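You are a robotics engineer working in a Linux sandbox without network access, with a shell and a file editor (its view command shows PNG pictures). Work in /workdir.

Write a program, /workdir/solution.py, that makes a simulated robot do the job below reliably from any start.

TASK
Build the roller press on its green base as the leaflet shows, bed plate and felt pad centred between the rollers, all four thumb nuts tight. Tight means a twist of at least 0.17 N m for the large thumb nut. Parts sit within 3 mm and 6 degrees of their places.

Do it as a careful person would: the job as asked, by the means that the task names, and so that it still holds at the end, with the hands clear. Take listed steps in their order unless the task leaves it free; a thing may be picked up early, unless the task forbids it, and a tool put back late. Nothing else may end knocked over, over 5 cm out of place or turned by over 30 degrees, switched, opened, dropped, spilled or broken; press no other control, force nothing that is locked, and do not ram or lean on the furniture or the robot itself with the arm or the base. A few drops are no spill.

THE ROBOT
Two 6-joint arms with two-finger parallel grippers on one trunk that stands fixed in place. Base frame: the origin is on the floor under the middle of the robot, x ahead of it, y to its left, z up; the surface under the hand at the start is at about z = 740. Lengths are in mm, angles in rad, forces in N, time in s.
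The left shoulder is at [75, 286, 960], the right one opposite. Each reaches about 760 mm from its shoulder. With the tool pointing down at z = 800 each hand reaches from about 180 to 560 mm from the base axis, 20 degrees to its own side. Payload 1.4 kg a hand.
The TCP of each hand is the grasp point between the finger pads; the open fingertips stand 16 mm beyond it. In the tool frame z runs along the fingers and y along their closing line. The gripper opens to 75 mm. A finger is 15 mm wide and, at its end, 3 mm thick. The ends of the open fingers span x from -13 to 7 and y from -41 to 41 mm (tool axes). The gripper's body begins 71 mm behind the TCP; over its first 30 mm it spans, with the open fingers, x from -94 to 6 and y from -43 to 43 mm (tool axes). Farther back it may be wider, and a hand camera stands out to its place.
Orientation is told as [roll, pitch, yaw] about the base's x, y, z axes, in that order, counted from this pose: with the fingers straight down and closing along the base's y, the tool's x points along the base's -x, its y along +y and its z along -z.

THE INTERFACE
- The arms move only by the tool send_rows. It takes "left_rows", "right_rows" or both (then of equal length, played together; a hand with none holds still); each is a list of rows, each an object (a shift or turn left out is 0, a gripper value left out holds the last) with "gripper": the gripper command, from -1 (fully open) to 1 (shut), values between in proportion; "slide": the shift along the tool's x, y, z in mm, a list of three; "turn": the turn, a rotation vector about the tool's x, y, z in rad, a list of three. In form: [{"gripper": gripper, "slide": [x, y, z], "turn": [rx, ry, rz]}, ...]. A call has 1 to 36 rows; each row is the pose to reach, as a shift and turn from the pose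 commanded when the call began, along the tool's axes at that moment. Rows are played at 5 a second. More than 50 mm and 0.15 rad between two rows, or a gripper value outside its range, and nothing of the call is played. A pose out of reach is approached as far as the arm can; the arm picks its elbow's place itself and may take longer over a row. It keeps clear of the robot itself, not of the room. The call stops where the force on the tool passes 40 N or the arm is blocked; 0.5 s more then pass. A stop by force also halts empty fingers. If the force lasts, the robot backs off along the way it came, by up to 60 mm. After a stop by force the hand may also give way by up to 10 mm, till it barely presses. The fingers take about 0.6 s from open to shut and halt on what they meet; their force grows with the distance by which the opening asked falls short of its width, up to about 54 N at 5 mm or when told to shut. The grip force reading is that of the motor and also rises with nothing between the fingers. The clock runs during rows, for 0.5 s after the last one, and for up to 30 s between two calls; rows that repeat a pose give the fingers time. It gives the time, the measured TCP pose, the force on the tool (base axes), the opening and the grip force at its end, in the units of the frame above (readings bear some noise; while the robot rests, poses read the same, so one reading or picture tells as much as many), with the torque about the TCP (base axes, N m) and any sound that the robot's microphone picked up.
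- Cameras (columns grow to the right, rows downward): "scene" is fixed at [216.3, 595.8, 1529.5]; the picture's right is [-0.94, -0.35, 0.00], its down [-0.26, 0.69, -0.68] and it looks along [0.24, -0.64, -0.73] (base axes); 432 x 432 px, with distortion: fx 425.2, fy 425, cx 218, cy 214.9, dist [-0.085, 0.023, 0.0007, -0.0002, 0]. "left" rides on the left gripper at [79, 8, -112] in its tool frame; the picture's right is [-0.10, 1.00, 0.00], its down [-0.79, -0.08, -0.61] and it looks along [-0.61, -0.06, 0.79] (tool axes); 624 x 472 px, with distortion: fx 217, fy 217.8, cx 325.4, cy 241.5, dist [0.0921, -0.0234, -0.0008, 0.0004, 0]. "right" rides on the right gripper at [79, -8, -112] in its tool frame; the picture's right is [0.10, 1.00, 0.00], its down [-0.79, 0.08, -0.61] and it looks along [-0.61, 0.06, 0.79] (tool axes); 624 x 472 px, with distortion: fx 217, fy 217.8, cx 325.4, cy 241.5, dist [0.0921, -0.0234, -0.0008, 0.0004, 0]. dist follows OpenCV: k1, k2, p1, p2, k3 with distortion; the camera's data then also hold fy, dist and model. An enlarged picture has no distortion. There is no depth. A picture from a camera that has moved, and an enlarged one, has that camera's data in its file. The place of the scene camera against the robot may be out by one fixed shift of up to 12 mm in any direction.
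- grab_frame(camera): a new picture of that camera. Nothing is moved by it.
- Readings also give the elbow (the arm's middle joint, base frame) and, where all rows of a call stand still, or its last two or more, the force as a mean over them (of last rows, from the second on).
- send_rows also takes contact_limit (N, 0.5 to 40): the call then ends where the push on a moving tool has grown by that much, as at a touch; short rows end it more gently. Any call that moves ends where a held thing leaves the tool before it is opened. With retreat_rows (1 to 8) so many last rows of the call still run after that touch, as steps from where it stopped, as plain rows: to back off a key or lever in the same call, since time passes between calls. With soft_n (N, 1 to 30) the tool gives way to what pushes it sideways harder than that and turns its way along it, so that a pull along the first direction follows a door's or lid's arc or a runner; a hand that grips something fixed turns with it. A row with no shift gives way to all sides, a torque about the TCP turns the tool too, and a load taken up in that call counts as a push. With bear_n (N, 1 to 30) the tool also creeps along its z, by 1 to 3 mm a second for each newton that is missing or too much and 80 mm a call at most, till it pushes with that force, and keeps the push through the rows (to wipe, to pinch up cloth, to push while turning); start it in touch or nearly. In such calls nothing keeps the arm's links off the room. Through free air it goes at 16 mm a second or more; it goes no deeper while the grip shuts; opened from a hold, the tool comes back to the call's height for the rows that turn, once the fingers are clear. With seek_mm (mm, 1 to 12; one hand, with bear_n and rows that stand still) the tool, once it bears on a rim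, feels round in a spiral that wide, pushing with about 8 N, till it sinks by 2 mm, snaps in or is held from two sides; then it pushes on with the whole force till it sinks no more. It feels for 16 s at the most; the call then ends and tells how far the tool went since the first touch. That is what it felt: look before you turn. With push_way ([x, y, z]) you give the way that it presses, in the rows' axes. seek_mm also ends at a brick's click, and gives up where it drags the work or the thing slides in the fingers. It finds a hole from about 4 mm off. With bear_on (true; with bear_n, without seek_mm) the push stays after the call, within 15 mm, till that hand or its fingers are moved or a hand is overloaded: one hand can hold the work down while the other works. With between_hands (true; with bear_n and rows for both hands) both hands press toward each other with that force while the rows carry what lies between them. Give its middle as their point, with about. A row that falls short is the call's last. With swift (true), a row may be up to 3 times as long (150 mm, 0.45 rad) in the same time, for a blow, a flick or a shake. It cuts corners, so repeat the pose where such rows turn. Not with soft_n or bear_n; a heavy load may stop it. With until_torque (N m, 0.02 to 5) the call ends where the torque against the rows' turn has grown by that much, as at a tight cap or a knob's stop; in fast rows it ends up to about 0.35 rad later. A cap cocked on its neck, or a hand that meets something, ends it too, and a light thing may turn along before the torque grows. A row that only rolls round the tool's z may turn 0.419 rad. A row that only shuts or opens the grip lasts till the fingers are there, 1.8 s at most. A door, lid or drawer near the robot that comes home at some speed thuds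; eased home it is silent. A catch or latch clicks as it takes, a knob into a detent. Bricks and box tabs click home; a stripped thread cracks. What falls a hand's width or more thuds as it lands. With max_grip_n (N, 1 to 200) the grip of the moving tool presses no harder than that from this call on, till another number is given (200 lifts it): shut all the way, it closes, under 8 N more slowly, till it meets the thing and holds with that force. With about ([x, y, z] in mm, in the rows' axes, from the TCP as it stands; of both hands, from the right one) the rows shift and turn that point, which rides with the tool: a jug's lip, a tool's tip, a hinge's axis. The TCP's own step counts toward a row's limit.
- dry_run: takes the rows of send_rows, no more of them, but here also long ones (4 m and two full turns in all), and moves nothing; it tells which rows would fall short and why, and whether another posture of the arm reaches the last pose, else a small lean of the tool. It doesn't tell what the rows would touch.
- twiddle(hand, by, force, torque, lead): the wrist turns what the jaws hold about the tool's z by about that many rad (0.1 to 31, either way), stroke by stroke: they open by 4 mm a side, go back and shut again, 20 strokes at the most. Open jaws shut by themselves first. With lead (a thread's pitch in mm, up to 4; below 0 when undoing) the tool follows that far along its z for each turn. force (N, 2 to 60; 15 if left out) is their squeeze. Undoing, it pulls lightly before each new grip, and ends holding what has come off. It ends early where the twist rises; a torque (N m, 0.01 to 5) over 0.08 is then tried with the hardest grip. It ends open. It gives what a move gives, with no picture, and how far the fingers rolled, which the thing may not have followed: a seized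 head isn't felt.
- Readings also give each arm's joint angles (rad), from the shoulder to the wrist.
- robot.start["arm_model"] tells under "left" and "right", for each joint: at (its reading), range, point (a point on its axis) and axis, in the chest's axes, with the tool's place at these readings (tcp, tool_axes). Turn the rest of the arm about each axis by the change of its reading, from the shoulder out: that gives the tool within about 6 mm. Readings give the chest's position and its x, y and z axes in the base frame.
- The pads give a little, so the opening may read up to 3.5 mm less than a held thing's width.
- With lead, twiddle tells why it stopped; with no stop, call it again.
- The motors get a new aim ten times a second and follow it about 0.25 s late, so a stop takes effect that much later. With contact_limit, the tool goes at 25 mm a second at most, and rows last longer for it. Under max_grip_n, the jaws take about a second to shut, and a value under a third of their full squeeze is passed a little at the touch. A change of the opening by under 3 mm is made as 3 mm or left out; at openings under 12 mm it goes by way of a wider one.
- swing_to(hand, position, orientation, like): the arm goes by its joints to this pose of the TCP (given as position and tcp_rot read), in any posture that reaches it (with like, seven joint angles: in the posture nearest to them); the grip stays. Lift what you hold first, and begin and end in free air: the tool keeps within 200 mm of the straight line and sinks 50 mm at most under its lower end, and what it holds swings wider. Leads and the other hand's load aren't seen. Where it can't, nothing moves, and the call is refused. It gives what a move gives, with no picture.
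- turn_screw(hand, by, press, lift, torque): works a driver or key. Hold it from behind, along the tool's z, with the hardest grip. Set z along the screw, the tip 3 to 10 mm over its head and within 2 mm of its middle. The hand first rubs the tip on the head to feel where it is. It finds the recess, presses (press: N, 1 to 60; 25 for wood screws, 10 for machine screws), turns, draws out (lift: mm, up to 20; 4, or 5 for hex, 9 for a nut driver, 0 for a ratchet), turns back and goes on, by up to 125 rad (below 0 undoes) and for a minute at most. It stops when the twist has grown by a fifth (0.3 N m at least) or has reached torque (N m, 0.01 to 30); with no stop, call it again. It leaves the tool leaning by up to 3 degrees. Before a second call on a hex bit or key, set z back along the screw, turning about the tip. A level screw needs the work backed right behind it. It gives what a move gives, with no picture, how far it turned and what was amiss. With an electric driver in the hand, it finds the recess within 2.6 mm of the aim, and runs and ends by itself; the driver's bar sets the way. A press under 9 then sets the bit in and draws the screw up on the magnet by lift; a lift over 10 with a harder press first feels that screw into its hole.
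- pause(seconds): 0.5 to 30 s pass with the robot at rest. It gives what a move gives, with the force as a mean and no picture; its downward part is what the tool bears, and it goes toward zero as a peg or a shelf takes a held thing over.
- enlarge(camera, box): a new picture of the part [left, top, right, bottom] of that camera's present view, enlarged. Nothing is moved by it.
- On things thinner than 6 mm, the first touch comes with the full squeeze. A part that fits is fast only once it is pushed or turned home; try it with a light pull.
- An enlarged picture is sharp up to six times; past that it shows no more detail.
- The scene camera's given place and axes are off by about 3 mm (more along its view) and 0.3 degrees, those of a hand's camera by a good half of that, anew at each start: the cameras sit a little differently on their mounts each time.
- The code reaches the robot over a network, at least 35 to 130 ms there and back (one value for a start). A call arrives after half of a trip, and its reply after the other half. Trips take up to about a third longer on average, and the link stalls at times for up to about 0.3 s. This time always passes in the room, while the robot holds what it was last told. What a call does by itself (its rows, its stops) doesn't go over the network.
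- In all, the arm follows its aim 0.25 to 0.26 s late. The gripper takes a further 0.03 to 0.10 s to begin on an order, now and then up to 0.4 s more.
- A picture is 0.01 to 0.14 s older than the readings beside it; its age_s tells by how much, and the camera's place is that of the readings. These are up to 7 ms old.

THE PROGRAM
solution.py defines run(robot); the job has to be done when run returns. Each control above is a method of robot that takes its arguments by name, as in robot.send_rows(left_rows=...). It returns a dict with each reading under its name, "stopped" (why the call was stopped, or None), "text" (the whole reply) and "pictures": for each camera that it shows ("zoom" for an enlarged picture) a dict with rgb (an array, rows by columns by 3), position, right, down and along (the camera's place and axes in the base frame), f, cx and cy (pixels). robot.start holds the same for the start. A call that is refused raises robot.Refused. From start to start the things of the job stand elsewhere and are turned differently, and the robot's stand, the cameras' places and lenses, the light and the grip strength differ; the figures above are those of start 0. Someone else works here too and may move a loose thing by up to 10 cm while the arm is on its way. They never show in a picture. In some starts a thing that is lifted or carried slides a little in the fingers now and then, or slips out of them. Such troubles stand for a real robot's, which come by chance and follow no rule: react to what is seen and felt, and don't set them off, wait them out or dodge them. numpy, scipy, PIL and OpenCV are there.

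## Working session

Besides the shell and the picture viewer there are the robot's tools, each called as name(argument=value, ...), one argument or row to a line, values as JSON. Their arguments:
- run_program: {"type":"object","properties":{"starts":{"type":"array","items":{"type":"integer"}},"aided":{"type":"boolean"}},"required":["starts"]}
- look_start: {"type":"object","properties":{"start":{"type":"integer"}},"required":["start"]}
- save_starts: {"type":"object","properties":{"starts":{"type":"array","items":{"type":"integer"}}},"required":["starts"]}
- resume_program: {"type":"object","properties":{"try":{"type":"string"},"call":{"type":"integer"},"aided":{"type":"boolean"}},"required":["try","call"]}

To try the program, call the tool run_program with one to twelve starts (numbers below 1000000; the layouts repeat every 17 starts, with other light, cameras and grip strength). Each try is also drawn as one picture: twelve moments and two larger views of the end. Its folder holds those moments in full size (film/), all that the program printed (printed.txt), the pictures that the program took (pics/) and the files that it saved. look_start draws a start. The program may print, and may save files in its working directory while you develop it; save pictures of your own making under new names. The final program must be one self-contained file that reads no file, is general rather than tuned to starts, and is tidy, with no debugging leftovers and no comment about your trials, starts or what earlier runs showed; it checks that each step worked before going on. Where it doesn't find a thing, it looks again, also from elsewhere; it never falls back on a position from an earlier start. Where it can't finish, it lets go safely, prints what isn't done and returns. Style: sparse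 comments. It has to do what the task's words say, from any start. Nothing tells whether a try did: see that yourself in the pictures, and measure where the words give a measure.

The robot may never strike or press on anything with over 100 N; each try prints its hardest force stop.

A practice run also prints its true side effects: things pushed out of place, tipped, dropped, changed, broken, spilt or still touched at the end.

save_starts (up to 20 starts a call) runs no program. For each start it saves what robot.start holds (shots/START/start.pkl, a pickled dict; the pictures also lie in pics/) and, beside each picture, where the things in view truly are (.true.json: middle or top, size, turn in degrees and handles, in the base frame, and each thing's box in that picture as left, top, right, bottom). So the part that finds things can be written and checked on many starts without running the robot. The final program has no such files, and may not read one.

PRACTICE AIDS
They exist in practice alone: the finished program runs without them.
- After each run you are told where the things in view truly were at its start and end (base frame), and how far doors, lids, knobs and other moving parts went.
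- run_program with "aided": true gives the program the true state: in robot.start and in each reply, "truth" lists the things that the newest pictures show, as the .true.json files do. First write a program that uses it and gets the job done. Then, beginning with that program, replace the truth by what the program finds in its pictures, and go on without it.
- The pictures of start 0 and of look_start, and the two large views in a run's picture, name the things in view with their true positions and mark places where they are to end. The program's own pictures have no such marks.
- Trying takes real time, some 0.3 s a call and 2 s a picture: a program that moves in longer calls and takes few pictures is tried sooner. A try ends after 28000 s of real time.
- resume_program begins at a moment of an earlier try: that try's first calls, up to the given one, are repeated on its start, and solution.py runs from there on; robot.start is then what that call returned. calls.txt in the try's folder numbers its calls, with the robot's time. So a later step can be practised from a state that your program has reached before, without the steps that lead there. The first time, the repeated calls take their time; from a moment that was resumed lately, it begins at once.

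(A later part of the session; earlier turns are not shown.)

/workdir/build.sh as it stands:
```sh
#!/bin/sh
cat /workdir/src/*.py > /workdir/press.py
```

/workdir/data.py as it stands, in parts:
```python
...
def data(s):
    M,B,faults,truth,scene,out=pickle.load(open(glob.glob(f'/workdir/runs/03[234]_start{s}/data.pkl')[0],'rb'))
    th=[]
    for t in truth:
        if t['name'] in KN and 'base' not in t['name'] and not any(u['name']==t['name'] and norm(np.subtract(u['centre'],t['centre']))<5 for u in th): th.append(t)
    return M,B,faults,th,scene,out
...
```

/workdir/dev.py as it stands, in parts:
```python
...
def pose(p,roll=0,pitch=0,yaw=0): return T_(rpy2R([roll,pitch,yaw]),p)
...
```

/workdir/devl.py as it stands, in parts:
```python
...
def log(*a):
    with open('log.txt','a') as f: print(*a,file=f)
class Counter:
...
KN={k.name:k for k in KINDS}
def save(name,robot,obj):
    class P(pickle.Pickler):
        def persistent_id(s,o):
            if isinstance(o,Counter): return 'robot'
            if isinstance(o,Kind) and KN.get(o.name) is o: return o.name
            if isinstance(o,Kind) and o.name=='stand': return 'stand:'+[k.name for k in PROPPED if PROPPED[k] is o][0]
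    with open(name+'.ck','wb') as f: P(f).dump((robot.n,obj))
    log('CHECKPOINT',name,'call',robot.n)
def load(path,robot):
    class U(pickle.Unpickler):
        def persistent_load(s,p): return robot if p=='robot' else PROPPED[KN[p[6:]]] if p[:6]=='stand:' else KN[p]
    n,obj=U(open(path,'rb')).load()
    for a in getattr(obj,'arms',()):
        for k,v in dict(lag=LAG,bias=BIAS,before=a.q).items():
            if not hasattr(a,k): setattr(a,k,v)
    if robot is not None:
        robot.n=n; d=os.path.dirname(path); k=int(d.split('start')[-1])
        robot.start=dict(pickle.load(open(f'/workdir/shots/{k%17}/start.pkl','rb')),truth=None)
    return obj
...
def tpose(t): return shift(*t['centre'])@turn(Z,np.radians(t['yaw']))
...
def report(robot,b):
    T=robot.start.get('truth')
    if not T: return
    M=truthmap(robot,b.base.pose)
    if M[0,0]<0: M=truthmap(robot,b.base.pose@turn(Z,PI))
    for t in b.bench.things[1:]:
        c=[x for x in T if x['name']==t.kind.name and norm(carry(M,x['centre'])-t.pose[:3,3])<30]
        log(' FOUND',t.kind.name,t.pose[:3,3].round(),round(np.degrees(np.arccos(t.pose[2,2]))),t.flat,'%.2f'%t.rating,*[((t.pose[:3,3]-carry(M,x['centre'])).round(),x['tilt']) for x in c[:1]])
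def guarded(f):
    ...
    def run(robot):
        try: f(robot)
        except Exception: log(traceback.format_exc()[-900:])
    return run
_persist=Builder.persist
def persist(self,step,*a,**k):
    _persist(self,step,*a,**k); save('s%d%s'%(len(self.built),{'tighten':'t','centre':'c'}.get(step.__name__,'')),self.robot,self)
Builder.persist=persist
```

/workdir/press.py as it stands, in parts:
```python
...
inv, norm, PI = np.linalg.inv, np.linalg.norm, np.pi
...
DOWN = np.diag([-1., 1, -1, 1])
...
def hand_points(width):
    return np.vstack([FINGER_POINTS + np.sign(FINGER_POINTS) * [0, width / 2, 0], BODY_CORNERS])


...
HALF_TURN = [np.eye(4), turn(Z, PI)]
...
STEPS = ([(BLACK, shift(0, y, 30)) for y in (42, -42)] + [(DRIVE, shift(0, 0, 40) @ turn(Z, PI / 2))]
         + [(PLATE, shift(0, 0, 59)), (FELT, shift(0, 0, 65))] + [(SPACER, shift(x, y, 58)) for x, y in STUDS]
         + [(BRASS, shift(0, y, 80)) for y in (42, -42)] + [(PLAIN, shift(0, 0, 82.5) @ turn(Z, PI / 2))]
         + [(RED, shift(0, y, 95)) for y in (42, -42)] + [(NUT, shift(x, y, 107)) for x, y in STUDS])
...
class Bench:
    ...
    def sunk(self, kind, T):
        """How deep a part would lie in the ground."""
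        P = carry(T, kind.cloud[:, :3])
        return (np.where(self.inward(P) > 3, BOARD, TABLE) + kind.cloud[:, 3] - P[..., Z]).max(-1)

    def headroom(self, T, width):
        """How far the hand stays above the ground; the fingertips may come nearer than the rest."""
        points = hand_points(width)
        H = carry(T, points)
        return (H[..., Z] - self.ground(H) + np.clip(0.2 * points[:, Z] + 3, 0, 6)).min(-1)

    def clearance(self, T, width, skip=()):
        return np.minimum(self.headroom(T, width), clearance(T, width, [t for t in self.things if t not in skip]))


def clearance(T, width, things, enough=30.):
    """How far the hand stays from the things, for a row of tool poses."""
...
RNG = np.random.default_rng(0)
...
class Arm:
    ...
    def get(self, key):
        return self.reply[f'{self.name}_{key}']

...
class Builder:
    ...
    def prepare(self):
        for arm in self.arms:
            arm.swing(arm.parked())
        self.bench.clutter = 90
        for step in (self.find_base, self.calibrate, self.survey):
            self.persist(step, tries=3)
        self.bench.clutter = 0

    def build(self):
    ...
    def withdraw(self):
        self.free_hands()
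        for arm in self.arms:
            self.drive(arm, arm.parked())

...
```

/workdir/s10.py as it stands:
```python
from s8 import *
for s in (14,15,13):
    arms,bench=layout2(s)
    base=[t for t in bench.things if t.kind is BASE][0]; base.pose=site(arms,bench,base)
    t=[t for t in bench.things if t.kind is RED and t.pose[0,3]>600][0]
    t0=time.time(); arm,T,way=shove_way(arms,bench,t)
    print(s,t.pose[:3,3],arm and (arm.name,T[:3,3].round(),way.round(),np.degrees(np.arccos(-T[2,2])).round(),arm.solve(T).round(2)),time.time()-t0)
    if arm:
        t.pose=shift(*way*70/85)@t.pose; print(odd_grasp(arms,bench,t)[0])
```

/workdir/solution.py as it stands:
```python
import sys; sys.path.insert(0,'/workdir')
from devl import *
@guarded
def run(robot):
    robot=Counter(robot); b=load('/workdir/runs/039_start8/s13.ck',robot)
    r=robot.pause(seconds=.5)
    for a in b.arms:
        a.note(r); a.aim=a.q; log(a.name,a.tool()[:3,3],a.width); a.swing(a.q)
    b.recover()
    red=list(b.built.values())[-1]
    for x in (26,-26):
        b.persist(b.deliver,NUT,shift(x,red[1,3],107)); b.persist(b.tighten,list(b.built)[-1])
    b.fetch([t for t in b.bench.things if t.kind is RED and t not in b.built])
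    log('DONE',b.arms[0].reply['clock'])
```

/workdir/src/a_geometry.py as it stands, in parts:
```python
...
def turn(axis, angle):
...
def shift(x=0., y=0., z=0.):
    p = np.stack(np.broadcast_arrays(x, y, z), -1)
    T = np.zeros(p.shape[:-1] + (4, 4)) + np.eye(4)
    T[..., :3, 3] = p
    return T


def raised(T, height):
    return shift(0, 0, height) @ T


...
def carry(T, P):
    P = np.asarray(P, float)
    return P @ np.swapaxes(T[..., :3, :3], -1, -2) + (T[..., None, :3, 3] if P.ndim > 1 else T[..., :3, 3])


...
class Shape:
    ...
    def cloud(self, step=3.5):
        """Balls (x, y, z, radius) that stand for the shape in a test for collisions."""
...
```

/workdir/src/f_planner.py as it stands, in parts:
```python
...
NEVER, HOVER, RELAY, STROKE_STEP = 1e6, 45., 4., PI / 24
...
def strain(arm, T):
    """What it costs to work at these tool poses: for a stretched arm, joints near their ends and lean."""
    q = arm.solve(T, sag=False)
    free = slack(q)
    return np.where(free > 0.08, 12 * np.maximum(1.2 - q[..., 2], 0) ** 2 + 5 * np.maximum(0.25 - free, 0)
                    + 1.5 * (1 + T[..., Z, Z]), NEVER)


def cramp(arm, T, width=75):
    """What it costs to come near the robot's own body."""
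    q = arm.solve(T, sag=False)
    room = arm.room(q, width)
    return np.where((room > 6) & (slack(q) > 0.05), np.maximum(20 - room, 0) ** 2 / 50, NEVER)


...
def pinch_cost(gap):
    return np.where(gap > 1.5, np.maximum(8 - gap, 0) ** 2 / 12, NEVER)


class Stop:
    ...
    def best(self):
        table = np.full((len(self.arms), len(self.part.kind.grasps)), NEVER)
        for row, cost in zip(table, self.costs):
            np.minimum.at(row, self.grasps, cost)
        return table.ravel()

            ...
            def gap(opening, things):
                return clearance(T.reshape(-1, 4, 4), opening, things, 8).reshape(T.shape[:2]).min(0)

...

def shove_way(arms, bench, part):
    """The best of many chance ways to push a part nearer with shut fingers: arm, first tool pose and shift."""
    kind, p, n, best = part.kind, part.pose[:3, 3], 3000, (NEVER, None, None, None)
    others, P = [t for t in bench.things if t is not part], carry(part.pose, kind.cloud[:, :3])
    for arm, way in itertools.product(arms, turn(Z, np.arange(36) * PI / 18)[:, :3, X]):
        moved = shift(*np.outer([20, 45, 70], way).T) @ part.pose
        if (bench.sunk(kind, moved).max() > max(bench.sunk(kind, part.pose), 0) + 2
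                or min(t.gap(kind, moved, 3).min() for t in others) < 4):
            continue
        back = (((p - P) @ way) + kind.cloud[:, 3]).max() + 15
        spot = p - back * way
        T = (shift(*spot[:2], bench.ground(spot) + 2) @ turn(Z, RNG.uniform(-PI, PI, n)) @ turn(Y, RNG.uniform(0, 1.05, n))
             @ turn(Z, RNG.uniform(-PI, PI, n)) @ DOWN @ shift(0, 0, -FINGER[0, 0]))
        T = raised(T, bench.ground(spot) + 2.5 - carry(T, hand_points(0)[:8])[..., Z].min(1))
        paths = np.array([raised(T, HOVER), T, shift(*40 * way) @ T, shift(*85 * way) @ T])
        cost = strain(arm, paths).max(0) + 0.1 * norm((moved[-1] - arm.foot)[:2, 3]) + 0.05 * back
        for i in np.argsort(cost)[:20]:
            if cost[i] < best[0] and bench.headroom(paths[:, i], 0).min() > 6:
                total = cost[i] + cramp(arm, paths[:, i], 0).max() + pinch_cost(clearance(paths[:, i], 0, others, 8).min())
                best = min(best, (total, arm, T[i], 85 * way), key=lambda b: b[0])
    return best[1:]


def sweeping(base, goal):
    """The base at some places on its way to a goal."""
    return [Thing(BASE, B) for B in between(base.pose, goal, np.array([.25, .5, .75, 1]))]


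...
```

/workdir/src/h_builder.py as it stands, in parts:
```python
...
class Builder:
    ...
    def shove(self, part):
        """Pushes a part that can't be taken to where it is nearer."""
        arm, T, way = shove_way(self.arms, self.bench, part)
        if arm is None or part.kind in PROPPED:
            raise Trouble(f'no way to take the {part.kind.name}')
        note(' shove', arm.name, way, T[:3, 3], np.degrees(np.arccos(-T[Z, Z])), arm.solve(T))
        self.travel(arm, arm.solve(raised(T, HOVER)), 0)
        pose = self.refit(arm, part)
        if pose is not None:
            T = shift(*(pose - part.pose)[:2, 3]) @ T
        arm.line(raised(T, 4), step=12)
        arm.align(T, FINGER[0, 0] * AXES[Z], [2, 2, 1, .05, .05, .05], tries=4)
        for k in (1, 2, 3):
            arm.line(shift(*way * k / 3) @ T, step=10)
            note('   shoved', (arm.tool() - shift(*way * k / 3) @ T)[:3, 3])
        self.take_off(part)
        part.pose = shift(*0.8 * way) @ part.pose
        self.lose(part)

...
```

```bash
cd /workdir; python - <<'E'
s=open('src/f_planner.py').read()
i=s.index("        back = (((p - P) @ way)"); j=s.index("        for i in np.argsort(cost)[:20]:")
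s=s[:i]+'''        T = turn(Z, RNG.uniform(-PI, PI, n)) @ turn(Y, RNG.uniform(0, 1.1, n)) @ turn(Z, RNG.uniform(-PI, PI, n)) @ DOWN
        tips = carry(T, hand_points(0)[:8])
        lead = tips[np.arange(n), (tips @ way).argmax(1)]
        spot = p - way * ((((p - P) @ way) + kind.cloud[:, 3]).max() + 9) - tips.mean(1) - np.outer((lead - tips.mean(1)) @ way, way)
        T = shift(spot[:, X], spot[:, Y], P[:, Z].min() + 2.5 - tips[..., Z].min(1)) @ T
        paths = np.array([raised(T, 25), T, shift(*40 * way) @ T, shift(*85 * way) @ T])
        cost = strain(arm, paths).max(0) + 0.3 * norm((moved[-1] - arm.foot)[:2, 3])
'''+s[j:]
s=s.replace("""        for i in np.argsort(cost)[:20]:
            if cost[i] < best[0] and bench.headroom(paths[:, i], 0).min() > 6:
""","""        for i in np.argsort(cost)[:60]:
            if cost[i] < best[0] and bench.headroom(paths[:, i], 0).min() > 6 and clearance(paths[:2, i], 0, [part], 8).min() > 3:
""")
open('src/f_planner.py','w').write(s)
E
sed -i 's/arm.solve(raised(T, HOVER)), 0)$/arm.solve(raised(T, 25)), 0)/' src/h_builder.py
./build.sh; python s10.py
```

```text
14 [698. -46. 745.] ('right', array([ 699., -104.,  757.]), array([-15.,  84.,   0.]), np.float64(44.0), array([ 0.3 ,  1.27,  0.96,  0.17, -0.26, -1.59])) 0.43101000785827637
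1000000.0
15 [630.  55. 751.] None 0.5136682987213135
13 [647. -38. 745.] ('right', array([640.,   5., 757.]), array([ -0., -85.,   0.]), np.float64(47.0), array([ 0.49,  1.2 ,  1.08,  0.07, -0.25, -1.29])) 0.46169304847717285
6.353182593565003
```

```bash
cd /workdir; python - <<'E'
s=open('src/f_planner.py').read()
i=s.index("def shove_way("); j=s.index("def sweeping(")
s=s[:i]+'''def shove_way(arms, bench, part):
    """The best of many chance ways to push a part nearer with shut fingers: arm, first tool pose and shift."""
    kind, p, n, best = part.kind, part.pose[:3, 3], 4000, (NEVER, None, None, None)
    others, P = [t for t in bench.things if t is not part], carry(part.pose, kind.cloud[:, :3])
    for arm, way in itertools.product(arms, turn(Z, np.arange(36) * PI / 18)[:, :3, X]):
        moved, out = shift(*np.outer([20, 45, 70], way).T) @ part.pose, (p - arm.foot[:3, 3])[:2]
        if (way[:2] @ out > 0 or bench.sunk(kind, moved).max() > max(bench.sunk(kind, part.pose), 0) + 2
                or min(t.gap(kind, moved, 3).min() for t in others) < 4):
            continue
        T = (turn(Z, np.arctan2(out[Y], out[X]) + RNG.normal(0, 0.4, n)) @ turn(Y, -RNG.uniform(0, 1.1, n))
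             @ turn(Z, RNG.uniform(-2.2, 2.2, n)) @ DOWN)
        tips = carry(T, hand_points(0)[:8])
        back = ((p - P) @ way + kind.cloud[:, 3]).max() + 7 + np.ptp(tips @ way, axis=1) / 2
        spot = p - tips.mean(1) - np.outer(back, way)
        T = shift(spot[:, X], spot[:, Y], P[:, Z].min() + 2.5 - tips[..., Z].min(1)) @ T
        paths = np.array([raised(T, 25), T, shift(*40 * way) @ T, shift(*85 * way) @ T])
        cost = strain(arm, paths).max(0) + NEVER * (bench.headroom(paths, 0).min(0) < 6) + 0.3 * norm(out + 70 * way[:2])
        for i in np.argsort(cost)[:20]:
            if cost[i] < best[0] and clearance(paths[:2, i], 0, [part], 8).min() > 3:
                total = cost[i] + cramp(arm, paths[:, i], 0).max() + pinch_cost(clearance(paths[:, i], 0, others, 8).min())
                best = min(best, (total, arm, T[i], 85 * way), key=lambda b: b[0])
    return best[1:]


'''+s[j:]
open('src/f_planner.py','w').write(s)
E
./build.sh; python s10.py; python - <<'E'
import pickle
d=pickle.load(open('/workdir/runs/034_start15/data.pkl','rb'))
print(type(d), [type(x) for x in d][:8] if not isinstance(d,dict) else d.keys())
E
grep -h -A8 '"red bar"' shots/15/pics/*scene*.true.json | tr -d '\n ' | cut -c1-600
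```

```text
14 [698. -46. 745.] ('right', array([681.,  -6., 757.]), array([ 15., -84.,   0.]), np.float64(48.0), array([ 0.44,  1.37,  0.77,  0.19, -0.28, -1.32])) 0.6661434173583984
1000000.0
15 [630.  55. 751.] None 0.8069663047790527
13 [647. -38. 745.] ('right', array([631.,   4., 757.]), array([ 15., -84.,   0.]), np.float64(44.0), array([ 0.52,  1.17,  1.14,  0.06, -0.16, -1.4 ])) 0.9412825107574463
7.408357672312536
<class 'tuple'> [<class 'numpy.ndarray'>, <class 'numpy.ndarray'>, <class 'list'>, <class 'list'>, <class 'dict'>, <class 'list'>]
{"time_s":0.0,"things":[{"name":"greenpressbase","centre":[508.0,107.0,808.0],"size":[210.0,116.0,118.0],"yaw":99.0,"tilt":0,"foot_top_z":[749.0,867.0],"box":[125,173,204,256]},{"name":"blacksaddle","centre":[287.0,313.0,763.0],"size":[72.0,14.0,32.0],"yaw":175.0,"tilt":11,"foot_top_z":[740.0,785.0],"box":[180,305,215,336]},{"name":"brasssaddle","centre":[317.0,415.0,759.0],"size":[72.0,14.0,20.0],"yaw":20.0,"tilt":0,"foot_top_z":[749.0,769.0],"box":[136,347,175,364]},{"name":"redbar","centre":[350.0,-151.0,754.0],"size":[72.0,14.0,10.0],"yaw":119.0,"tilt":0,"foot_top_z":[749.0,759.0],"box":[2
```

```bash
cd /workdir; python - <<'E'
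s=open('devl.py').read()
s=s.replace("""    if robot is not None:
        robot.n=n;""","""    for k,v in dict(turned={},tight=set(),base_lost=False).items():
        if hasattr(obj,'arms') and not hasattr(obj,k): setattr(obj,k,v)
    if robot is not None:
        robot.n=n;""")
s=s.replace("""        except Exception: log(traceback.format_exc()[-900:])
""","""        except Exception: log(traceback.format_exc()[-900:])
        import resource; log('USED',round(time.process_time()),'s',resource.getrusage(0).ru_maxrss//1024,'MB')
""")
s=s.replace("""    _persist(self,step,*a,**k); save('s%d%s'%(len(self.built),{'tighten':'t','centre':'c'}.get(step.__name__,'')),self.robot,self)
""","""    try: _persist(self,step,*a,**k)
    except Exception: save('fail',self.robot,self); raise
    save('s%d%s'%(len(self.built),{'tighten':'t','centre':'c','draw_near':'d','deliver':''}.get(step.__name__,step.__name__)),self.robot,self)
def final(robot,b):
    T={}
    for cam in ('scene','left','right'):
        robot.grab_frame(camera=cam)
        for t in robot.truth or []: T[t['name'],tuple(t['centre'])]=t
    B=[t for t in T.values() if 'base' in t['name']]
    if not B: return
    B=tpose(B[0])@shift(0,0,-59); worst=[]
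    for t in T.values():
        if t['name'] in KN and 'base' not in t['name']:
            p=carry(inv(B),t['centre']); d=min((p-carry(F@s,[0,0,0.]) for k,s in STEPS if k.name==t['name'] for F in HALF_TURN),key=norm)
            worst.append((round(norm(d),1),t['name'][:9],d.round(1).tolist(),t['tilt']))
    log('FINAL',len(worst),sorted(worst)[::-1][:3])
""")
open('devl.py','w').write(s)
E
cat > full.py <<'E'
import sys; sys.path.insert(0,'/workdir')
from devl import *
@guarded
def run(robot):
    robot=Counter(robot); b=Builder(robot)
    try:
        b.prepare(); report(robot,b); save('p',robot,b)
        b.build(); log('DONE',b.arms[0].reply['clock'])
    except Trouble as t: log('GAVE UP',t)
    b.withdraw(); final(robot,b)
E
cp full.py solution.py; python -c "import solution"; cat lq
```

```text
#!/bin/sh
/workdir/lg "$1" ${2:-3} | grep -Ev "look|FOUND|calib|blob" | cut -c1-${3:-120}
```

run_program(
  starts=[0,1,3,5,6,10,13,14,15],
  aided=true,
)

```text
start 0: the program ran to its end; ended at 712 s after 390 calls; force stops 2, the hardest at 51 N; side effects: none; picture: runs/042_start0/film.png
truly, at the start (base frame, mm): green press base middle [555.0, -10.0, 808.0], turned -90.0 degrees; black saddle middle [328.0, 44.0, 747.0], turned 87.0 degrees; brass saddle middle [395.0, 280.0, 759.0], turned -90.0 degrees; red bar middle [395.0, -190.0, 754.0], turned -90.0 degrees; black saddle middle [334.0, 269.0, 762.0], turned 20.0 degrees; brass saddle middle [426.0, 285.0, 759.0], turned -90.0 degrees; red bar middle [465.0, -168.0, 754.0], turned 89.0 degrees; drive roller middle [570.0, 176.0, 773.0], turned -90.0 degrees; press bed plate middle [620.0, -275.0, 761.0], turned -90.0 degrees; hard felt pad middle [528.0, -250.0, 759.0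], turned -90.0 degrees; plain steel roller middle [570.0, 269.0, 773.0], turned -90.0 degrees; white spacer middle [499.0, -386.0, 761.0], turned 40.0 degrees; white spacer middle [441.0, -418.0, 752.0], turned -41.0 degrees; white spacer middle [467.0, -379.0, 761.0], turned 165.0 degrees; white spacer middle [681.0, -317.0, 752.0], turned -172.0 degrees; large thumb nut middle [404.0, 88.0, 756.0], turned 170.0 degrees
truly, at the end (base frame, mm): green press base middle [427.0, 51.0, 808.0], turned -90.0 degrees; black saddle middle [384.0, 52.0, 779.0], turned -90.0 degrees; brass saddle middle [388.0, 284.0, 759.0], turned -90.0 degrees; red bar middle [387.0, -186.0, 754.0], turned -90.0 degrees; black saddle middle [468.0, 50.0, 779.0], turned 89.0 degrees; brass saddle middle [419.0, 289.0, 759.0], turned -90.0 degrees; red bar middle [457.0, -164.0, 754.0], turned 89.0 degrees; drive roller middle [425.0, 51.0, 789.0], turned -91.0 degrees; press bed plate middle [612.0, -271.0, 761.0], turned -90.0 degrees; hard felt pad middle [519.0, -251.0, 759.0], turned -90.0 degrees; plain steel roller middle [562.0, 275.0, 773.0], turned -90.0 degrees; white spacer middle [520.0, -394.0, 761.0], turned 45.0 degrees; white spacer middle [441.0, -418.0, 752.0], turned -41.0 degrees; white spacer middle [512.0, -381.0, 761.0], turned -168.0 degrees; white spacer middle [681.0, -317.0, 752.0], turned -172.0 degrees; large thumb nut middle [437.0, 210.0, 756.0], turned -168.0 degrees

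start 1: the program ran to its end; ended at 2560 s after 1432 calls; force stops 1, the hardest at 44 N; side effects: none; picture: runs/042_start1/film.png
truly, at the start (base frame, mm): green press base middle [505.0, 40.0, 808.0], turned -90.0 degrees; black saddle middle [272.0, 258.0, 747.0], turned -74.0 degrees; brass saddle middle [341.0, 355.0, 759.0], turned 141.0 degrees; red bar middle [363.0, -158.0, 754.0], turned 89.0 degrees; black saddle middle [397.0, 220.0, 765.0], turned -90.0 degrees; brass saddle middle [397.0, 330.0, 759.0], turned -90.0 degrees; red bar middle [556.0, -104.0, 754.0], turned 7.0 degrees; drive roller middle [520.0, 226.0, 773.0], turned -90.0 degrees; press bed plate middle [570.0, -225.0, 761.0], turned -90.0 degrees; hard felt pad middle [478.0, -200.0, 759.0], turned -90.0 degrees; plain steel roller middle [520.0, 319.0, 773.0], turned -90.0 degrees; white spacer middle [340.0, -357.0, 761.0], turned 93.0 degrees; white spacer middle [428.0, -319.0, 761.0], turned 179.0 degrees; white spacer middle [324.0, -292.0, 761.0], turned -180.0 degrees; white spacer middle [478.0, -301.0, 761.0], turned 66.0 degrees; large thumb nut middle [355.0, 127.0, 756.0], turned -90.0 degrees
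truly, at the end (base frame, mm): green press base middle [399.0, 45.0, 808.0], turned -90.0 degrees; black saddle middle [357.0, 45.0, 779.0], turned -90.0 degrees; brass saddle middle [442.0, 45.0, 829.0], turned 90.0 degrees; red bar middle [358.0, 45.0, 844.0], turned 89.0 degrees; black saddle middle [441.0, 44.0, 779.0], turned -91.0 degrees; brass saddle middle [357.0, 45.0, 829.0], turned -91.0 degrees; red bar middle [442.0, 45.0, 844.0], turned 90.0 degrees; drive roller middle [398.0, 45.0, 789.0], turned -91.0 degrees; press bed plate middle [400.0, 44.0, 808.0], turned -90.0 degrees; hard felt pad middle [399.0, 43.0, 814.0], turned -90.0 degrees; plain steel roller middle [399.0, 45.0, 831.0], turned -90.0 degrees; white spacer middle [442.0, 71.0, 807.0], turned 16.0 degrees; white spacer middle [357.0, 19.0, 807.0], turned -138.0 degrees; white spacer middle [358.0, 71.0, 807.0], turned 59.0 degrees; white spacer middle [442.0, 19.0, 807.0], turned 90.0 degrees; large thumb nut middle [441.0, 19.0, 856.0], turned 90.0 degrees

start 3: the program ran to its end; ended at 677 s after 383 calls; force stops 0; side effects: none; picture: runs/042_start3/film.png
truly, at the start (base frame, mm): green press base middle [516.0, 145.0, 808.0], turned -89.0 degrees; black saddle middle [306.0, 77.0, 765.0], turned -70.0 degrees; brass saddle middle [348.0, 462.0, 759.0], turned -93.0 degrees; red bar middle [340.0, -66.0, 754.0], turned 106.0 degrees; black saddle middle [280.0, 420.0, 756.0], turned -92.0 degrees; brass saddle middle [398.0, 499.0, 759.0], turned 127.0 degrees; red bar middle [397.0, -40.0, 754.0], turned -90.0 degrees; drive roller middle [520.0, 326.0, 773.0], turned -90.0 degrees; press bed plate middle [570.0, -125.0, 761.0], turned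 -90.0 degrees; hard felt pad middle [478.0, -100.0, 759.0], turned -90.0 degrees; plain steel roller middle [520.0, 419.0, 773.0], turned -90.0 degrees; white spacer middle [472.0, -219.0, 761.0], turned -111.0 degrees; white spacer middle [510.0, -246.0, 761.0], turned -161.0 degrees; white spacer middle [334.0, -153.0, 761.0], turned 126.0 degrees; white spacer middle [412.0, -211.0, 761.0], turned -146.0 degrees; large thumb nut middle [355.0, 227.0, 756.0], turned -90.0 degrees
truly, at the end (base frame, mm): green press base middle [450.0, 146.0, 808.0], turned -89.0 degrees; black saddle middle [408.0, 146.0, 779.0], turned -89.0 degrees; brass saddle middle [347.0, 462.0, 759.0], turned -93.0 degrees; red bar middle [339.0, -66.0, 754.0], turned 105.0 degrees; black saddle middle [492.0, 147.0, 779.0], turned -89.0 degrees; brass saddle middle [397.0, 499.0, 759.0], turned 127.0 degrees; red bar middle [396.0, -40.0, 754.0], turned -90.0 degrees; drive roller middle [449.0, 146.0, 789.0], turned -90.0 degrees; press bed plate middle [450.0, 145.0, 808.0], turned -89.0 degrees; hard felt pad middle [452.0, 146.0, 814.0], turned -87.0 degrees; plain steel roller middle [518.0, 419.0, 773.0], turned -90.0 degrees; white spacer middle [471.0, -219.0, 761.0], turned -111.0 degrees; white spacer middle [509.0, -246.0, 761.0], turned -161.0 degrees; white spacer middle [333.0, -153.0, 761.0], turned 126.0 degrees; white spacer middle [411.0, -211.0, 761.0], turned -146.0 degrees; large thumb nut middle [353.0, 227.0, 756.0], turned -90.0 degrees

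start 5: the program ran to its end; ended at 556 s after 330 calls; force stops 0; side effects: none; picture: runs/042_start5/film.png
truly, at the start (base frame, mm): green press base middle [455.0, 90.0, 808.0], turned -90.0 degrees; black saddle middle [267.0, 169.0, 765.0], turned -98.0 degrees; brass saddle middle [245.0, 371.0, 758.0], turned 170.0 degrees; red bar middle [282.0, -145.0, 754.0], turned -19.0 degrees; black saddle middle [305.0, 268.0, 765.0], turned 168.0 degrees; brass saddle middle [347.0, 380.0, 759.0], turned -90.0 degrees; red bar middle [348.0, -25.0, 754.0], turned 106.0 degrees; drive roller middle [470.0, 276.0, 773.0], turned -90.0 degrees; press bed plate middle [520.0, -175.0, 761.0], turned -90.0 degrees; hard felt pad middle [428.0, -150.0, 759.0], turned -90.0 degrees; plain steel roller middle [470.0, 369.0, 773.0], turned -90.0 degrees; white spacer middle [335.0, -265.0, 761.0], turned -77.0 degrees; white spacer middle [404.0, -328.0, 747.0], turned -180.0 degrees; white spacer middle [586.0, -202.0, 752.0], turned -167.0 degrees; white spacer middle [281.0, -183.0, 761.0], turned -89.0 degrees; large thumb nut middle [305.0, 177.0, 756.0], turned -90.0 degrees
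truly, at the end (base frame, mm): green press base middle [436.0, 91.0, 808.0], turned -90.0 degrees; black saddle middle [477.0, 92.0, 779.0], turned -90.0 degrees; brass saddle middle [245.0, 371.0, 758.0], turned 170.0 degrees; red bar middle [282.0, -145.0, 754.0], turned -19.0 degrees; black saddle middle [393.0, 91.0, 779.0], turned 90.0 degrees; brass saddle middle [347.0, 380.0, 759.0], turned -90.0 degrees; red bar middle [348.0, -25.0, 754.0], turned 106.0 degrees; drive roller middle [435.0, 91.0, 789.0], turned -89.0 degrees; press bed plate middle [520.0, -175.0, 761.0], turned -90.0 degrees; hard felt pad middle [428.0, -150.0, 759.0], turned -90.0 degrees; plain steel roller middle [470.0, 369.0, 773.0], turned -90.0 degrees; white spacer middle [335.0, -265.0, 761.0], turned -77.0 degrees; white spacer middle [404.0, -328.0, 747.0], turned -180.0 degrees; white spacer middle [586.0, -202.0, 752.0], turned -167.0 degrees; white spacer middle [281.0, -183.0, 761.0], turned -89.0 degrees; large thumb nut middle [305.0, 177.0, 756.0], turned -90.0 degrees

start 6: the program ran to its end; ended at 2353 s after 1269 calls; force stops 0; side effects: none; picture: runs/042_start6/film.png
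truly, at the start (base frame, mm): green press base middle [455.0, 140.0, 808.0], turned -90.0 degrees; black saddle middle [217.0, 198.0, 747.0], turned 92.0 degrees; brass saddle middle [295.0, 430.0, 759.0], turned -90.0 degrees; red bar middle [302.0, -67.0, 754.0], turned -104.0 degrees; black saddle middle [347.0, 320.0, 765.0], turned -90.0 degrees; brass saddle middle [358.0, 467.0, 759.0], turned 127.0 degrees; red bar middle [590.0, -6.0, 745.0], turned -69.0 degrees; drive roller middle [470.0, 326.0, 773.0], turned -90.0 degrees; press bed plate middle [520.0, -125.0, 761.0], turned -90.0 degrees; hard felt pad middle [428.0, -100.0, 759.0], turned -90.0 degrees; plain steel roller middle [470.0, 419.0, 773.0], turned -90.0 degrees; white spacer middle [272.0, -280.0, 747.0], turned -174.0 degrees; white spacer middle [378.0, -188.0, 761.0], turned -152.0 degrees; white spacer middle [316.0, -207.0, 761.0], turned 6.0 degrees; white spacer middle [341.0, -112.0, 761.0], turned -124.0 degrees; large thumb nut middle [305.0, 227.0, 756.0], turned -90.0 degrees
truly, at the end (base frame, mm): green press base middle [407.0, 85.0, 808.0], turned -89.0 degrees; black saddle middle [365.0, 84.0, 779.0], turned 91.0 degrees; brass saddle middle [365.0, 85.0, 829.0], turned 90.0 degrees; red bar middle [449.0, 85.0, 844.0], turned -90.0 degrees; black saddle middle [449.0, 85.0, 779.0], turned -90.0 degrees; brass saddle middle [449.0, 85.0, 829.0], turned 90.0 degrees; red bar middle [365.0, 84.0, 844.0], turned -90.0 degrees; drive roller middle [406.0, 85.0, 789.0], turned -89.0 degrees; press bed plate middle [406.0, 84.0, 808.0], turned -89.0 degrees; hard felt pad middle [407.0, 85.0, 814.0], turned -88.0 degrees; plain steel roller middle [407.0, 85.0,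 831.0], turned -89.0 degrees; white spacer middle [365.0, 111.0, 807.0], turned -169.0 degrees; white spacer middle [365.0, 59.0, 807.0], turned -14.0 degrees; white spacer middle [449.0, 111.0, 807.0], turned 67.0 degrees; white spacer middle [450.0, 59.0, 807.0], turned 72.0 degrees; large thumb nut middle [366.0, 58.0, 856.0], turned 47.0 degrees

start 10: the program ran to its end; ended at 2135 s after 1157 calls; force stops 1, the hardest at 53 N; side effects: none; picture: runs/042_start10/film.png
truly, at the start (base frame, mm): green press base middle [505.0, 90.0, 808.0], turned -90.0 degrees; black saddle middle [285.0, 167.0, 762.0], turned 25.0 degrees; brass saddle middle [305.0, 425.0, 759.0], turned -80.0 degrees; red bar middle [600.0, 24.0, 754.0], turned 73.0 degrees; black saddle middle [283.0, 254.0, 762.0], turned -149.0 degrees; brass saddle middle [397.0, 380.0, 759.0], turned -90.0 degrees; red bar middle [391.0, -123.0, 754.0], turned -70.0 degrees; drive roller middle [520.0, 276.0, 773.0], turned -90.0 degrees; press bed plate middle [570.0, -175.0, 761.0], turned -90.0 degrees; hard felt pad middle [478.0, -150.0, 759.0], turned -90.0 degrees; plain steel roller middle [520.0, 369.0, 773.0], turned -90.0 degrees; white spacer middle [462.0, -243.0, 761.0], turned -155.0 degrees; white spacer middle [418.0, -193.0, 761.0], turned 166.0 degrees; white spacer middle [468.0, -281.0, 761.0], turned 153.0 degrees; white spacer middle [383.0, -331.0, 747.0], turned 10.0 degrees; large thumb nut middle [355.0, 177.0, 756.0], turned -90.0 degrees
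truly, at the end (base frame, mm): green press base middle [452.0, 113.0, 808.0], turned -91.0 degrees; black saddle middle [494.0, 112.0, 779.0], turned 89.0 degrees; brass saddle middle [495.0, 113.0, 829.0], turned 89.0 degrees; red bar middle [410.0, 114.0, 844.0], turned 88.0 degrees; black saddle middle [410.0, 114.0, 779.0], turned -91.0 degrees; brass saddle middle [410.0, 114.0, 829.0], turned -91.0 degrees; red bar middle [494.0, 113.0, 844.0], turned -91.0 degrees; drive roller middle [454.0, 113.0, 789.0], turned -91.0 degrees; press bed plate middle [453.0, 112.0, 808.0], turned -91.0 degrees; hard felt pad middle [452.0, 113.0, 814.0], turned -92.0 degrees; plain steel roller middle [452.0, 113.0, 831.0], turned -91.0 degrees; white spacer middle [495.0, 138.0, 807.0], turned -112.0 degrees; white spacer middle [494.0, 86.0, 807.0], turned -132.0 degrees; white spacer middle [411.0, 139.0, 807.0], turned 104.0 degrees; large thumb nut middle [495.0, 138.0, 857.0], turned 163.0 degrees; large thumb nut middle [411.0, 140.0, 856.0], turned 99.0 degrees

start 13: the program ran to its end; ended at 2320 s after 1326 calls; force stops 1, the hardest at 44 N; side effects: none; picture: runs/042_start13/film.png
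truly, at the start (base frame, mm): green press base middle [492.0, 133.0, 808.0], turned 111.0 degrees; black saddle middle [270.0, 325.0, 747.0], turned 82.0 degrees; brass saddle middle [305.0, 478.0, 759.0], turned 115.0 degrees; red bar middle [351.0, -3.0, 754.0], turned 142.0 degrees; black saddle middle [397.0, 320.0, 765.0], turned -90.0 degrees; brass saddle middle [413.0, 489.0, 759.0], turned 176.0 degrees; red bar middle [647.0, -38.0, 745.0], turned -96.0 degrees; drive roller middle [520.0, 326.0, 773.0], turned -90.0 degrees; press bed plate middle [570.0, -125.0, 761.0], turned -90.0 degrees; hard felt pad middle [478.0, -100.0, 759.0], turned -90.0 degrees; plain steel roller middle [520.0, 419.0, 773.0], turned -90.0 degrees; white spacer middle [322.0, -121.0, 761.0], turned 165.0 degrees; white spacer middle [388.0, -271.0, 752.0], turned 32.0 degrees; white spacer middle [637.0, -171.0, 752.0], turned 109.0 degrees; white spacer middle [449.0, -251.0, 761.0], turned 9.0 degrees; large thumb nut middle [355.0, 227.0, 756.0], turned -90.0 degrees
truly, at the end (base frame, mm): green press base middle [442.0, 183.0, 808.0], turned 113.0 degrees; black saddle middle [411.0, 273.0, 779.0], turned -149.0 degrees; brass saddle middle [287.0, 536.0, 759.0], turned 117.0 degrees; red bar middle [352.0, 57.0, 754.0], turned 144.0 degrees; black saddle middle [481.0, 199.0, 779.0], turned -67.0 degrees; brass saddle middle [395.0, 551.0, 759.0], turned 178.0 degrees; red bar middle [650.0, -38.0, 745.0], turned -91.0 degrees; drive roller middle [508.0, 392.0, 773.0], turned -88.0 degrees; press bed plate middle [588.0, -11.0, 760.0], turned -81.0 degrees; hard felt pad middle [483.0, -35.0, 759.0], turned -88.0 degrees; plain steel roller middle [504.0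, 485.0, 773.0], turned -88.0 degrees; white spacer middle [388.0, -271.0, 752.0], turned 32.0 degrees; white spacer middle [653.0, -168.0, 752.0], turned 111.0 degrees; white spacer middle [463.0, -182.0, 761.0], turned 15.0 degrees; large thumb nut middle [347.0, 287.0, 756.0], turned -88.0 degrees; large thumb nut middle [319.0, 359.0, 756.0], turned -105.0 degrees

start 14: the program ran to its end; ended at 1298 s after 691 calls; force stops 0; side effects: none; picture: runs/042_start14/film.png
truly, at the start (base frame, mm): green press base middle [555.0, 140.0, 808.0], turned -90.0 degrees; black saddle middle [342.0, 219.0, 764.0], turned 164.0 degrees; brass saddle middle [341.0, 454.0, 756.0], turned 109.0 degrees; red bar middle [698.0, -46.0, 745.0], turned -93.0 degrees; black saddle middle [339.0, 385.0, 763.0], turned -14.0 degrees; brass saddle middle [435.0, 467.0, 759.0], turned -99.0 degrees; red bar middle [389.0, -57.0, 754.0], turned 27.0 degrees; drive roller middle [570.0, 326.0, 773.0], turned -90.0 degrees; press bed plate middle [620.0, -125.0, 761.0], turned -90.0 degrees; hard felt pad middle [528.0, -100.0, 759.0], turned -90.0 degrees; plain steel roller middle [570.0, 419.0, 773.0], turned -90.0 degrees; white spacer middle [373.0, -256.0, 761.0], turned -174.0 degrees; white spacer middle [425.0, -183.0, 761.0], turned -152.0 degrees; white spacer middle [524.0, -185.0, 761.0], turned 163.0 degrees; white spacer middle [681.0, -136.0, 752.0], turned 161.0 degrees; large thumb nut middle [425.0, 240.0, 756.0], turned 59.0 degrees
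truly, at the end (base frame, mm): green press base middle [429.0, 86.0, 808.0], turned -89.0 degrees; black saddle middle [386.0, 86.0, 779.0], turned 91.0 degrees; brass saddle middle [386.0, 86.0, 829.0], turned 91.0 degrees; red bar middle [753.0, -51.0, 745.0], turned -86.0 degrees; black saddle middle [471.0, 87.0, 779.0], turned 91.0 degrees; brass saddle middle [471.0, 87.0, 829.0], turned -89.0 degrees; red bar middle [471.0, 86.0, 844.0], turned 90.0 degrees; drive roller middle [427.0, 87.0, 789.0], turned -89.0 degrees; press bed plate middle [429.0, 85.0, 808.0], turned -89.0 degrees; hard felt pad middle [430.0, 86.0, 814.0], turned -90.0 degrees; plain steel roller middle [428.0, 87.0, 831.0], turned -89.0 degrees; white spacer middle [471.0, 112.0, 807.0], turned -109.0 degrees; white spacer middle [387.0, 112.0, 807.0], turned 145.0 degrees; large thumb nut middle [422.0, 239.0, 756.0], turned 59.0 degrees; large thumb nut middle [460.0, 288.0, 756.0], turned -121.0 degrees; large thumb nut middle [445.0, 350.0, 756.0], turned 149.0 degrees

start 15: the program ran to its end; ended at 1405 s after 808 calls; force stops 1, the hardest at 50 N; side effects: none; picture: runs/042_start15/film.png
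truly, at the start (base frame, mm): green press base middle [508.0, 107.0, 808.0], turned 99.0 degrees; black saddle middle [287.0, 313.0, 763.0], turned 175.0 degrees; brass saddle middle [317.0, 415.0, 759.0], turned 20.0 degrees; red bar middle [350.0, -151.0, 754.0], turned 119.0 degrees; black saddle middle [262.0, 211.0, 747.0], turned -108.0 degrees; brass saddle middle [378.0, 374.0, 759.0], turned 176.0 degrees; red bar middle [630.0, 55.0, 751.0], turned 74.0 degrees; drive roller middle [520.0, 276.0, 773.0], turned -90.0 degrees; press bed plate middle [570.0, -175.0, 761.0], turned -90.0 degrees; hard felt pad middle [478.0, -150.0, 759.0], turned -90.0 degrees; plain steel roller middle [520.0, 369.0, 773.0], turned -90.0 degrees; white spacer middle [386.0, -303.0, 761.0], turned -144.0 degrees; white spacer middle [494.0, -233.0, 761.0], turned 9.0 degrees; white spacer middle [516.0, -298.0, 761.0], turned 105.0 degrees; white spacer middle [458.0, -259.0, 761.0], turned 14.0 degrees; large thumb nut middle [355.0, 177.0, 756.0], turned -90.0 degrees
truly, at the end (base frame, mm): green press base middle [456.0, 119.0, 808.0], turned 98.0 degrees; black saddle middle [497.0, 125.0, 779.0], turned -83.0 degrees; brass saddle middle [497.0, 125.0, 829.0], turned 98.0 degrees; red bar middle [497.0, 126.0, 844.0], turned 98.0 degrees; black saddle middle [414.0, 114.0, 779.0], turned -82.0 degrees; brass saddle middle [414.0, 113.0, 829.0], turned 98.0 degrees; red bar middle [632.0, 55.0, 750.0], turned 75.0 degrees; drive roller middle [456.0, 120.0, 789.0], turned -83.0 degrees; press bed plate middle [457.0, 119.0, 808.0], turned -82.0 degrees; hard felt pad middle [457.0, 119.0, 814.0], turned -82.0 degrees; plain steel roller middle [457.0, 119.0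, 831.0], turned -82.0 degrees; white spacer middle [418.0, 87.0, 807.0], turned 90.0 degrees; white spacer middle [411.0, 140.0, 807.0], turned 45.0 degrees; white spacer middle [494.0, 151.0, 807.0], turned 60.0 degrees; large thumb nut middle [355.0, 177.0, 756.0], turned -90.0 degrees; large thumb nut middle [355.0, 119.0, 756.0], turned -90.0 degrees
```

```bash
cd /workdir; for d in runs/042_*; do echo == $d; grep -h "TROUBLE\|DONE\|GAVE\|FINAL\|USED\|Error\|NOT FOUND" $d/log.txt | cut -c1-170 | uniq -c; grep -h "^STEP" $d/log.txt | tail -1; done
```

```text
== runs/042_start0
      1  TROUBLE the right arm did not get there: stopped in row 6 (right hand): the force on the tool passed its limit at 51 N (the readings are from after the stop); the comman
      1  TROUBLE the right arm did not get there: stopped in row 10 (right hand): the force on the tool passed its limit at 48 N (the readings are from after the stop); the comma
      1  TROUBLE no free way for the right arm
      8  TROUBLE no way to take the press bed plate
      1 GAVE UP no way to take the press bed plate
      1 FINAL 16 [(np.float64(447.3), 'white spa', [443.0, -28.0, -55.0], 0), (np.float64(424.6), 'white spa', [419.0, 51.0, -46.0], 0), (np.float64(410.9), 'white spa', [406.0, 
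      1 USED 92 s 299 MB
STEP deliver press bed plate 696.6
== runs/042_start1
      1  TROUBLE the left arm did not get there: stopped in row 22 (left hand): the force on the tool passed its limit at 44 N (the readings are from after the stop); the command
      1  TROUBLE the drive roller is not where it was
      1  TROUBLE the large thumb nut does not go to its seat
      1 DONE 2549.6
      1 FINAL 15 [(np.float64(2.0), 'hard felt', [2.0, 0.0, 0.0], 0), (np.float64(1.4), 'press bed', [1.0, 1.0, 0.0], 0), (np.float64(1.0), 'white spa', [0.0, 1.0, 0.0], 0)]
      1 USED 214 s 300 MB
STEP centre  2545.9
== runs/042_start10
      1  TROUBLE the left arm did not get there: stopped in row 16 (left hand): the force on the tool passed its limit at 53 N (the readings are from after the stop); the command
      1  TROUBLE the white spacer lay awkwardly
      1  TROUBLE the red bar slipped out of the fingers
      1  TROUBLE the red bar lay awkwardly
      1 DONE 2124.5
      1 FINAL 16 [(np.float64(2.0), 'drive rol', [-0.0, 2.0, 0.0], 27), (np.float64(1.4), 'press bed', [1.0, 1.0, 0.0], 0), (np.float64(1.2), 'large thu', [0.3, 0.6, 1.0], 0)]
      1 USED 212 s 309 MB
STEP centre  2121.0
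== runs/042_start13
      1  TROUBLE the large thumb nut is not where it was
      1  TROUBLE the right arm did not get there: stopped in row 22 (right hand): the force on the tool passed its limit at 44 N (the readings are from after the stop); the comma
      2  TROUBLE the black saddle is not where it was
      1  NOT FOUND ['black saddle']
      1  TROUBLE no black saddle is to be found
      2  TROUBLE the black saddle is not where it was
      1  NOT FOUND ['black saddle']
      1  TROUBLE no black saddle is to be found
      1  TROUBLE the black saddle is not where it was
      1 GAVE UP the black saddle is not where it was
      1 FINAL 16 [(np.float64(418.1), 'white spa', [-370.8, 185.1, -55.0], 0), (np.float64(393.6), 'brass sad', [385.5, -37.2, -70.0], 0), (np.float64(383.8), 'white spa', [-379.
      1 USED 840 s 301 MB
STEP deliver black saddle 1629.0
== runs/042_start14
      1  TROUBLE the brass saddle is not where it was
      4  TROUBLE the red bar lay awkwardly
      4  TROUBLE no way to take the red bar
      1 GAVE UP no way to take the red bar
      1 FINAL 17 [(np.float64(329.1), 'red bar', [142.6, 279.6, -99.0], 0), (np.float64(258.7), 'large thu', [-237.7, -21.4, -100.0], 0), (np.float64(202.1), 'large thu', [-175.4
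      1 USED 195 s 301 MB
STEP deliver red bar 1276.2
== runs/042_start15
      1  TROUBLE the right arm did not get there: stopped in row 10 (right hand): the force on the tool passed its limit at 50 N (the readings are from after the stop); the comma
      1  TROUBLE the white spacer does not go to its seat
      1  TROUBLE the white spacer is not where it was
      8  TROUBLE no way to take the red bar
      1 GAVE UP no way to take the red bar
      1 FINAL 16 [(np.float64(178.3), 'red bar', [-87.9, -123.4, -94.0], 20), (np.float64(120.7), 'large thu', [45.5, 49.9, -100.0], 0), (np.float64(116.2), 'large thu', [-11.9, 
      1 USED 225 s 302 MB
STEP deliver red bar 1388.7
== runs/042_start3
      4  TROUBLE the hard felt pad is not to be made out
      1 GAVE UP the hard felt pad is not to be made out
      1 FINAL 15 [(np.float64(370.0), 'white spa', [367.0, 10.1, -46.0], 0), (np.float64(360.8), 'brass sad', [-353.9, -4.8, -70.0], 0), (np.float64(343.5), 'white spa', [339.3, 
      1 USED 95 s 301 MB
STEP centre  661.5
== runs/042_start5
      1  TROUBLE the press bed plate is not where it was
      7  TROUBLE no way to take the press bed plate
      1 GAVE UP no way to take the press bed plate
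      1 FINAL 15 [(np.float64(397.7), 'white spa', [393.0, 10.0, -60.0], 90), (np.float64(338.4), 'white spa', [330.0, -59.0, -46.0], 0), (np.float64(325.0), 'brass sad', [-280.0
      1 USED 152 s 299 MB
STEP deliver press bed plate 538.9
== runs/042_start6
      2  TROUBLE the white spacer lay awkwardly
      1  TROUBLE the red bar lay awkwardly
      1 DONE 2343.0
      1 FINAL 15 [(np.float64(1.4), 'press bed', [1.0, -1.0, 0.0], 0), (np.float64(1.0), 'drive rol', [-0.0, -1.0, 0.0], 27), (np.float64(0.9), 'white spa', [0.7, 0.5, 0.0], 0)]
      1 USED 169 s 302 MB
STEP centre  2339.4
```

```bash
cd /workdir; for s in 0 1 10 13 15; do echo == $s; grep -v "align\|  step\|blob\|FOUND\|calib\|look" runs/042_start$s/log.txt | grep -B7 "did not get there" | cut -c1-190; done
```

```text
== 0
STEP deliver black saddle 386.1
 plan 29.84 [326.7  48.3 747.3] r w72/75 30°/1.92>30°/1.68 @[ 400. -360.  756.]; r w32/56 20°/1.41>20°/1.76 @[ 400. -360.  756.]; r w32/56 40°/2.11>50°/2.76 @[ 400. -360.  785.]; r w14/38 40
   refit 0.62 0.44 [-5.8  1.7  0.5] [ 0.    -0.06   0.001]
   gripped 71.0 53.8 [-1.   0.7  0.1] [-0.003 -0.001 -0.003]
   held 0.92 [ 0.2 -0.1  1.7] [-0.006 -0.    -0.   ] 71.0
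   held 0.94 [0.017 0.156 0.069] [ 0.004 -0.001 -0.003] 71.0
  STOPPED stopped in row 6 (right hand): the force on the tool passed its limit  [-0.5  0.9  1.6  1.  -0.5  0.8] []
 TROUBLE the right arm did not get there: stopped in row 6 (right hand): the force on the tool passed its limit at 51 N (the readings are from after the stop); the commanded pose is now the 
--
 plan 18.4 [ 397.5 -356.6  756. ] r w32/56 20°/1.43>20°/1.76 @[ 400. -360.  756.]; r w32/56 40°/2.11>50°/2.76 @[ 400. -360.  785.]; r w14/38 40°/1.89>50°/1.92 d0
  swing right False [-1.6 -0.5  4.   0.3 -0.1  0.4]
   refit 0.94 0.93 [1.1 1.7 0.2] [ 0.011  0.003 -0.006]
   gripped 31.6 53.8 [-0.9 -1.6 -0.7] [-0.003 -0.002  0.004]
   held 0.9 [-0.214 -0.048  0.064] [ 0.001 -0.011 -0.002] 31.6
   held 0.92 [ 0.009  0.037 -0.   ] [ 0.002 -0.    -0.002] 31.6
  STOPPED stopped in row 10 (right hand): the force on the tool passed its limit [ 0.1  1.3  0.9  1.6  0.7 -1.5] []
 TROUBLE the right arm did not get there: stopped in row 10 (right hand): the force on the tool passed its limit at 48 N (the readings are from after the stop); the commanded pose is now the
== 1
STEP deliver black saddle 476.7
 plan 16.15 [270.4 267.8 747.6] l w32/56 30°/2.61>60°/2.89 @[385. 225. 785.]; l w14/38 30°/1.59>60°/2.32 d0
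   refit 0.63 0.48 [ 0.7  0.3 -0.8] [-0.03  -0.002  0.06 ]
   gripped 31.7 56.7 [0.4 1.2 0.2] [-0.005  0.003 -0.002]
   held 0.83 [ 0.135 -0.036  0.295] [ 0.007 -0.002 -0.054] 31.4
   held 0.93 [-0.2  0.4 -0. ] [ 0.004 -0.001 -0.009] 31.4
  STOPPED stopped in row 22 (left hand): the force on the tool passed its limit  [ 0.   1.2  1.   1.2  0.7 -1.4] []
 TROUBLE the left arm did not get there: stopped in row 22 (left hand): the force on the tool passed its limit at 44 N (the readings are from after the stop); the commanded pose is now the m
== 10
STEP deliver white spacer 750.7
 plan 9.4 [ 455.2 -249.3  761.3] r w15/39 20°/1.30>20°/1.51 @[325. -75. 761.]; l w15/39 10°/1.31>10°/1.23 d0
   refit 0.87 0.83 [-2.6 -1.1  0.1] [-0.004  0.003 -0.   ]
   gripped 13.8 60.2 [ 0.1 -0.4  0.1] [-0.02  -0.026  0.01 ]
   held 0.74 [ 0.026 -0.068 -0.025] [-0.003  0.015 -0.   ] 13.8
   held 0.98 [ 0.3 -0.  -0.5] [0.001 0.049 0.   ] 13.8
  STOPPED stopped in row 16 (left hand): the force on the tool passed its limit  [-0.3  1.2  0.8  1.6 -0.2 -0. ] []
 TROUBLE the left arm did not get there: stopped in row 16 (left hand): the force on the tool passed its limit at 53 N (the readings are from after the stop); the commanded pose is now the m
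== 13
STEP deliver black saddle 383.5
 plan 15.21 [261.1 328.  747.5] l w32/56 30°/2.51>60°/1.02 @[ 370. -180.  785.]; r w14/38 40°/2.44>50°/1.29 d0
   refit 0.92 0.89 [ 1.2 -0.7  0.1] [ 0.002 -0.004 -0.   ]
   gripped 31.5 51.5 [ 0.3 -1.2 -0.1] [0.    0.006 0.002]
   held 0.92 [-0.9 -0.  -0. ] [ 0.001  0.003 -0.001] 31.5
   held 0.92 [-0.116 -0.283  0.017] [0.    0.001 0.006] 31.5
  STOPPED stopped in row 22 (right hand): the force on the tool passed its limit [ 0.5  1.3  1.6 -1.4  0.8 -1.4] []
 TROUBLE the right arm did not get there: stopped in row 22 (right hand): the force on the tool passed its limit at 44 N (the readings are from after the stop); the commanded pose is now the
== 15
STEP deliver black saddle 361.5
 plan 15.08 [256.6 214.4 747.2] r w32/56 40°/1.72>50°/2.11 @[ 340. -240.  785.]; r w14/38 30°/1.35>60°/1.59 d0
   refit 0.89 0.86 [-1.9  0.2 -0.1] [-0.005 -0.001  0.003]
   gripped 31.7 54.1 [ 0.4 -1.  -1.8] [-0.012  0.003  0.001]
   held 0.88 [-0.1 -0.1 -0.6] [ 0.009 -0.012 -0.002] 31.7
   held 0.91 [ 0.062 -0.015 -0.028] [ 0.002 -0.002  0.001] 31.7
  STOPPED stopped in row 10 (right hand): the force on the tool passed its limit [-0.1  1.3  1.   1.6 -0.6  1.6] []
 TROUBLE the right arm did not get there: stopped in row 10 (right hand): the force on the tool passed its limit at 50 N (the readings are from after the stop); the commanded pose is now the
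```

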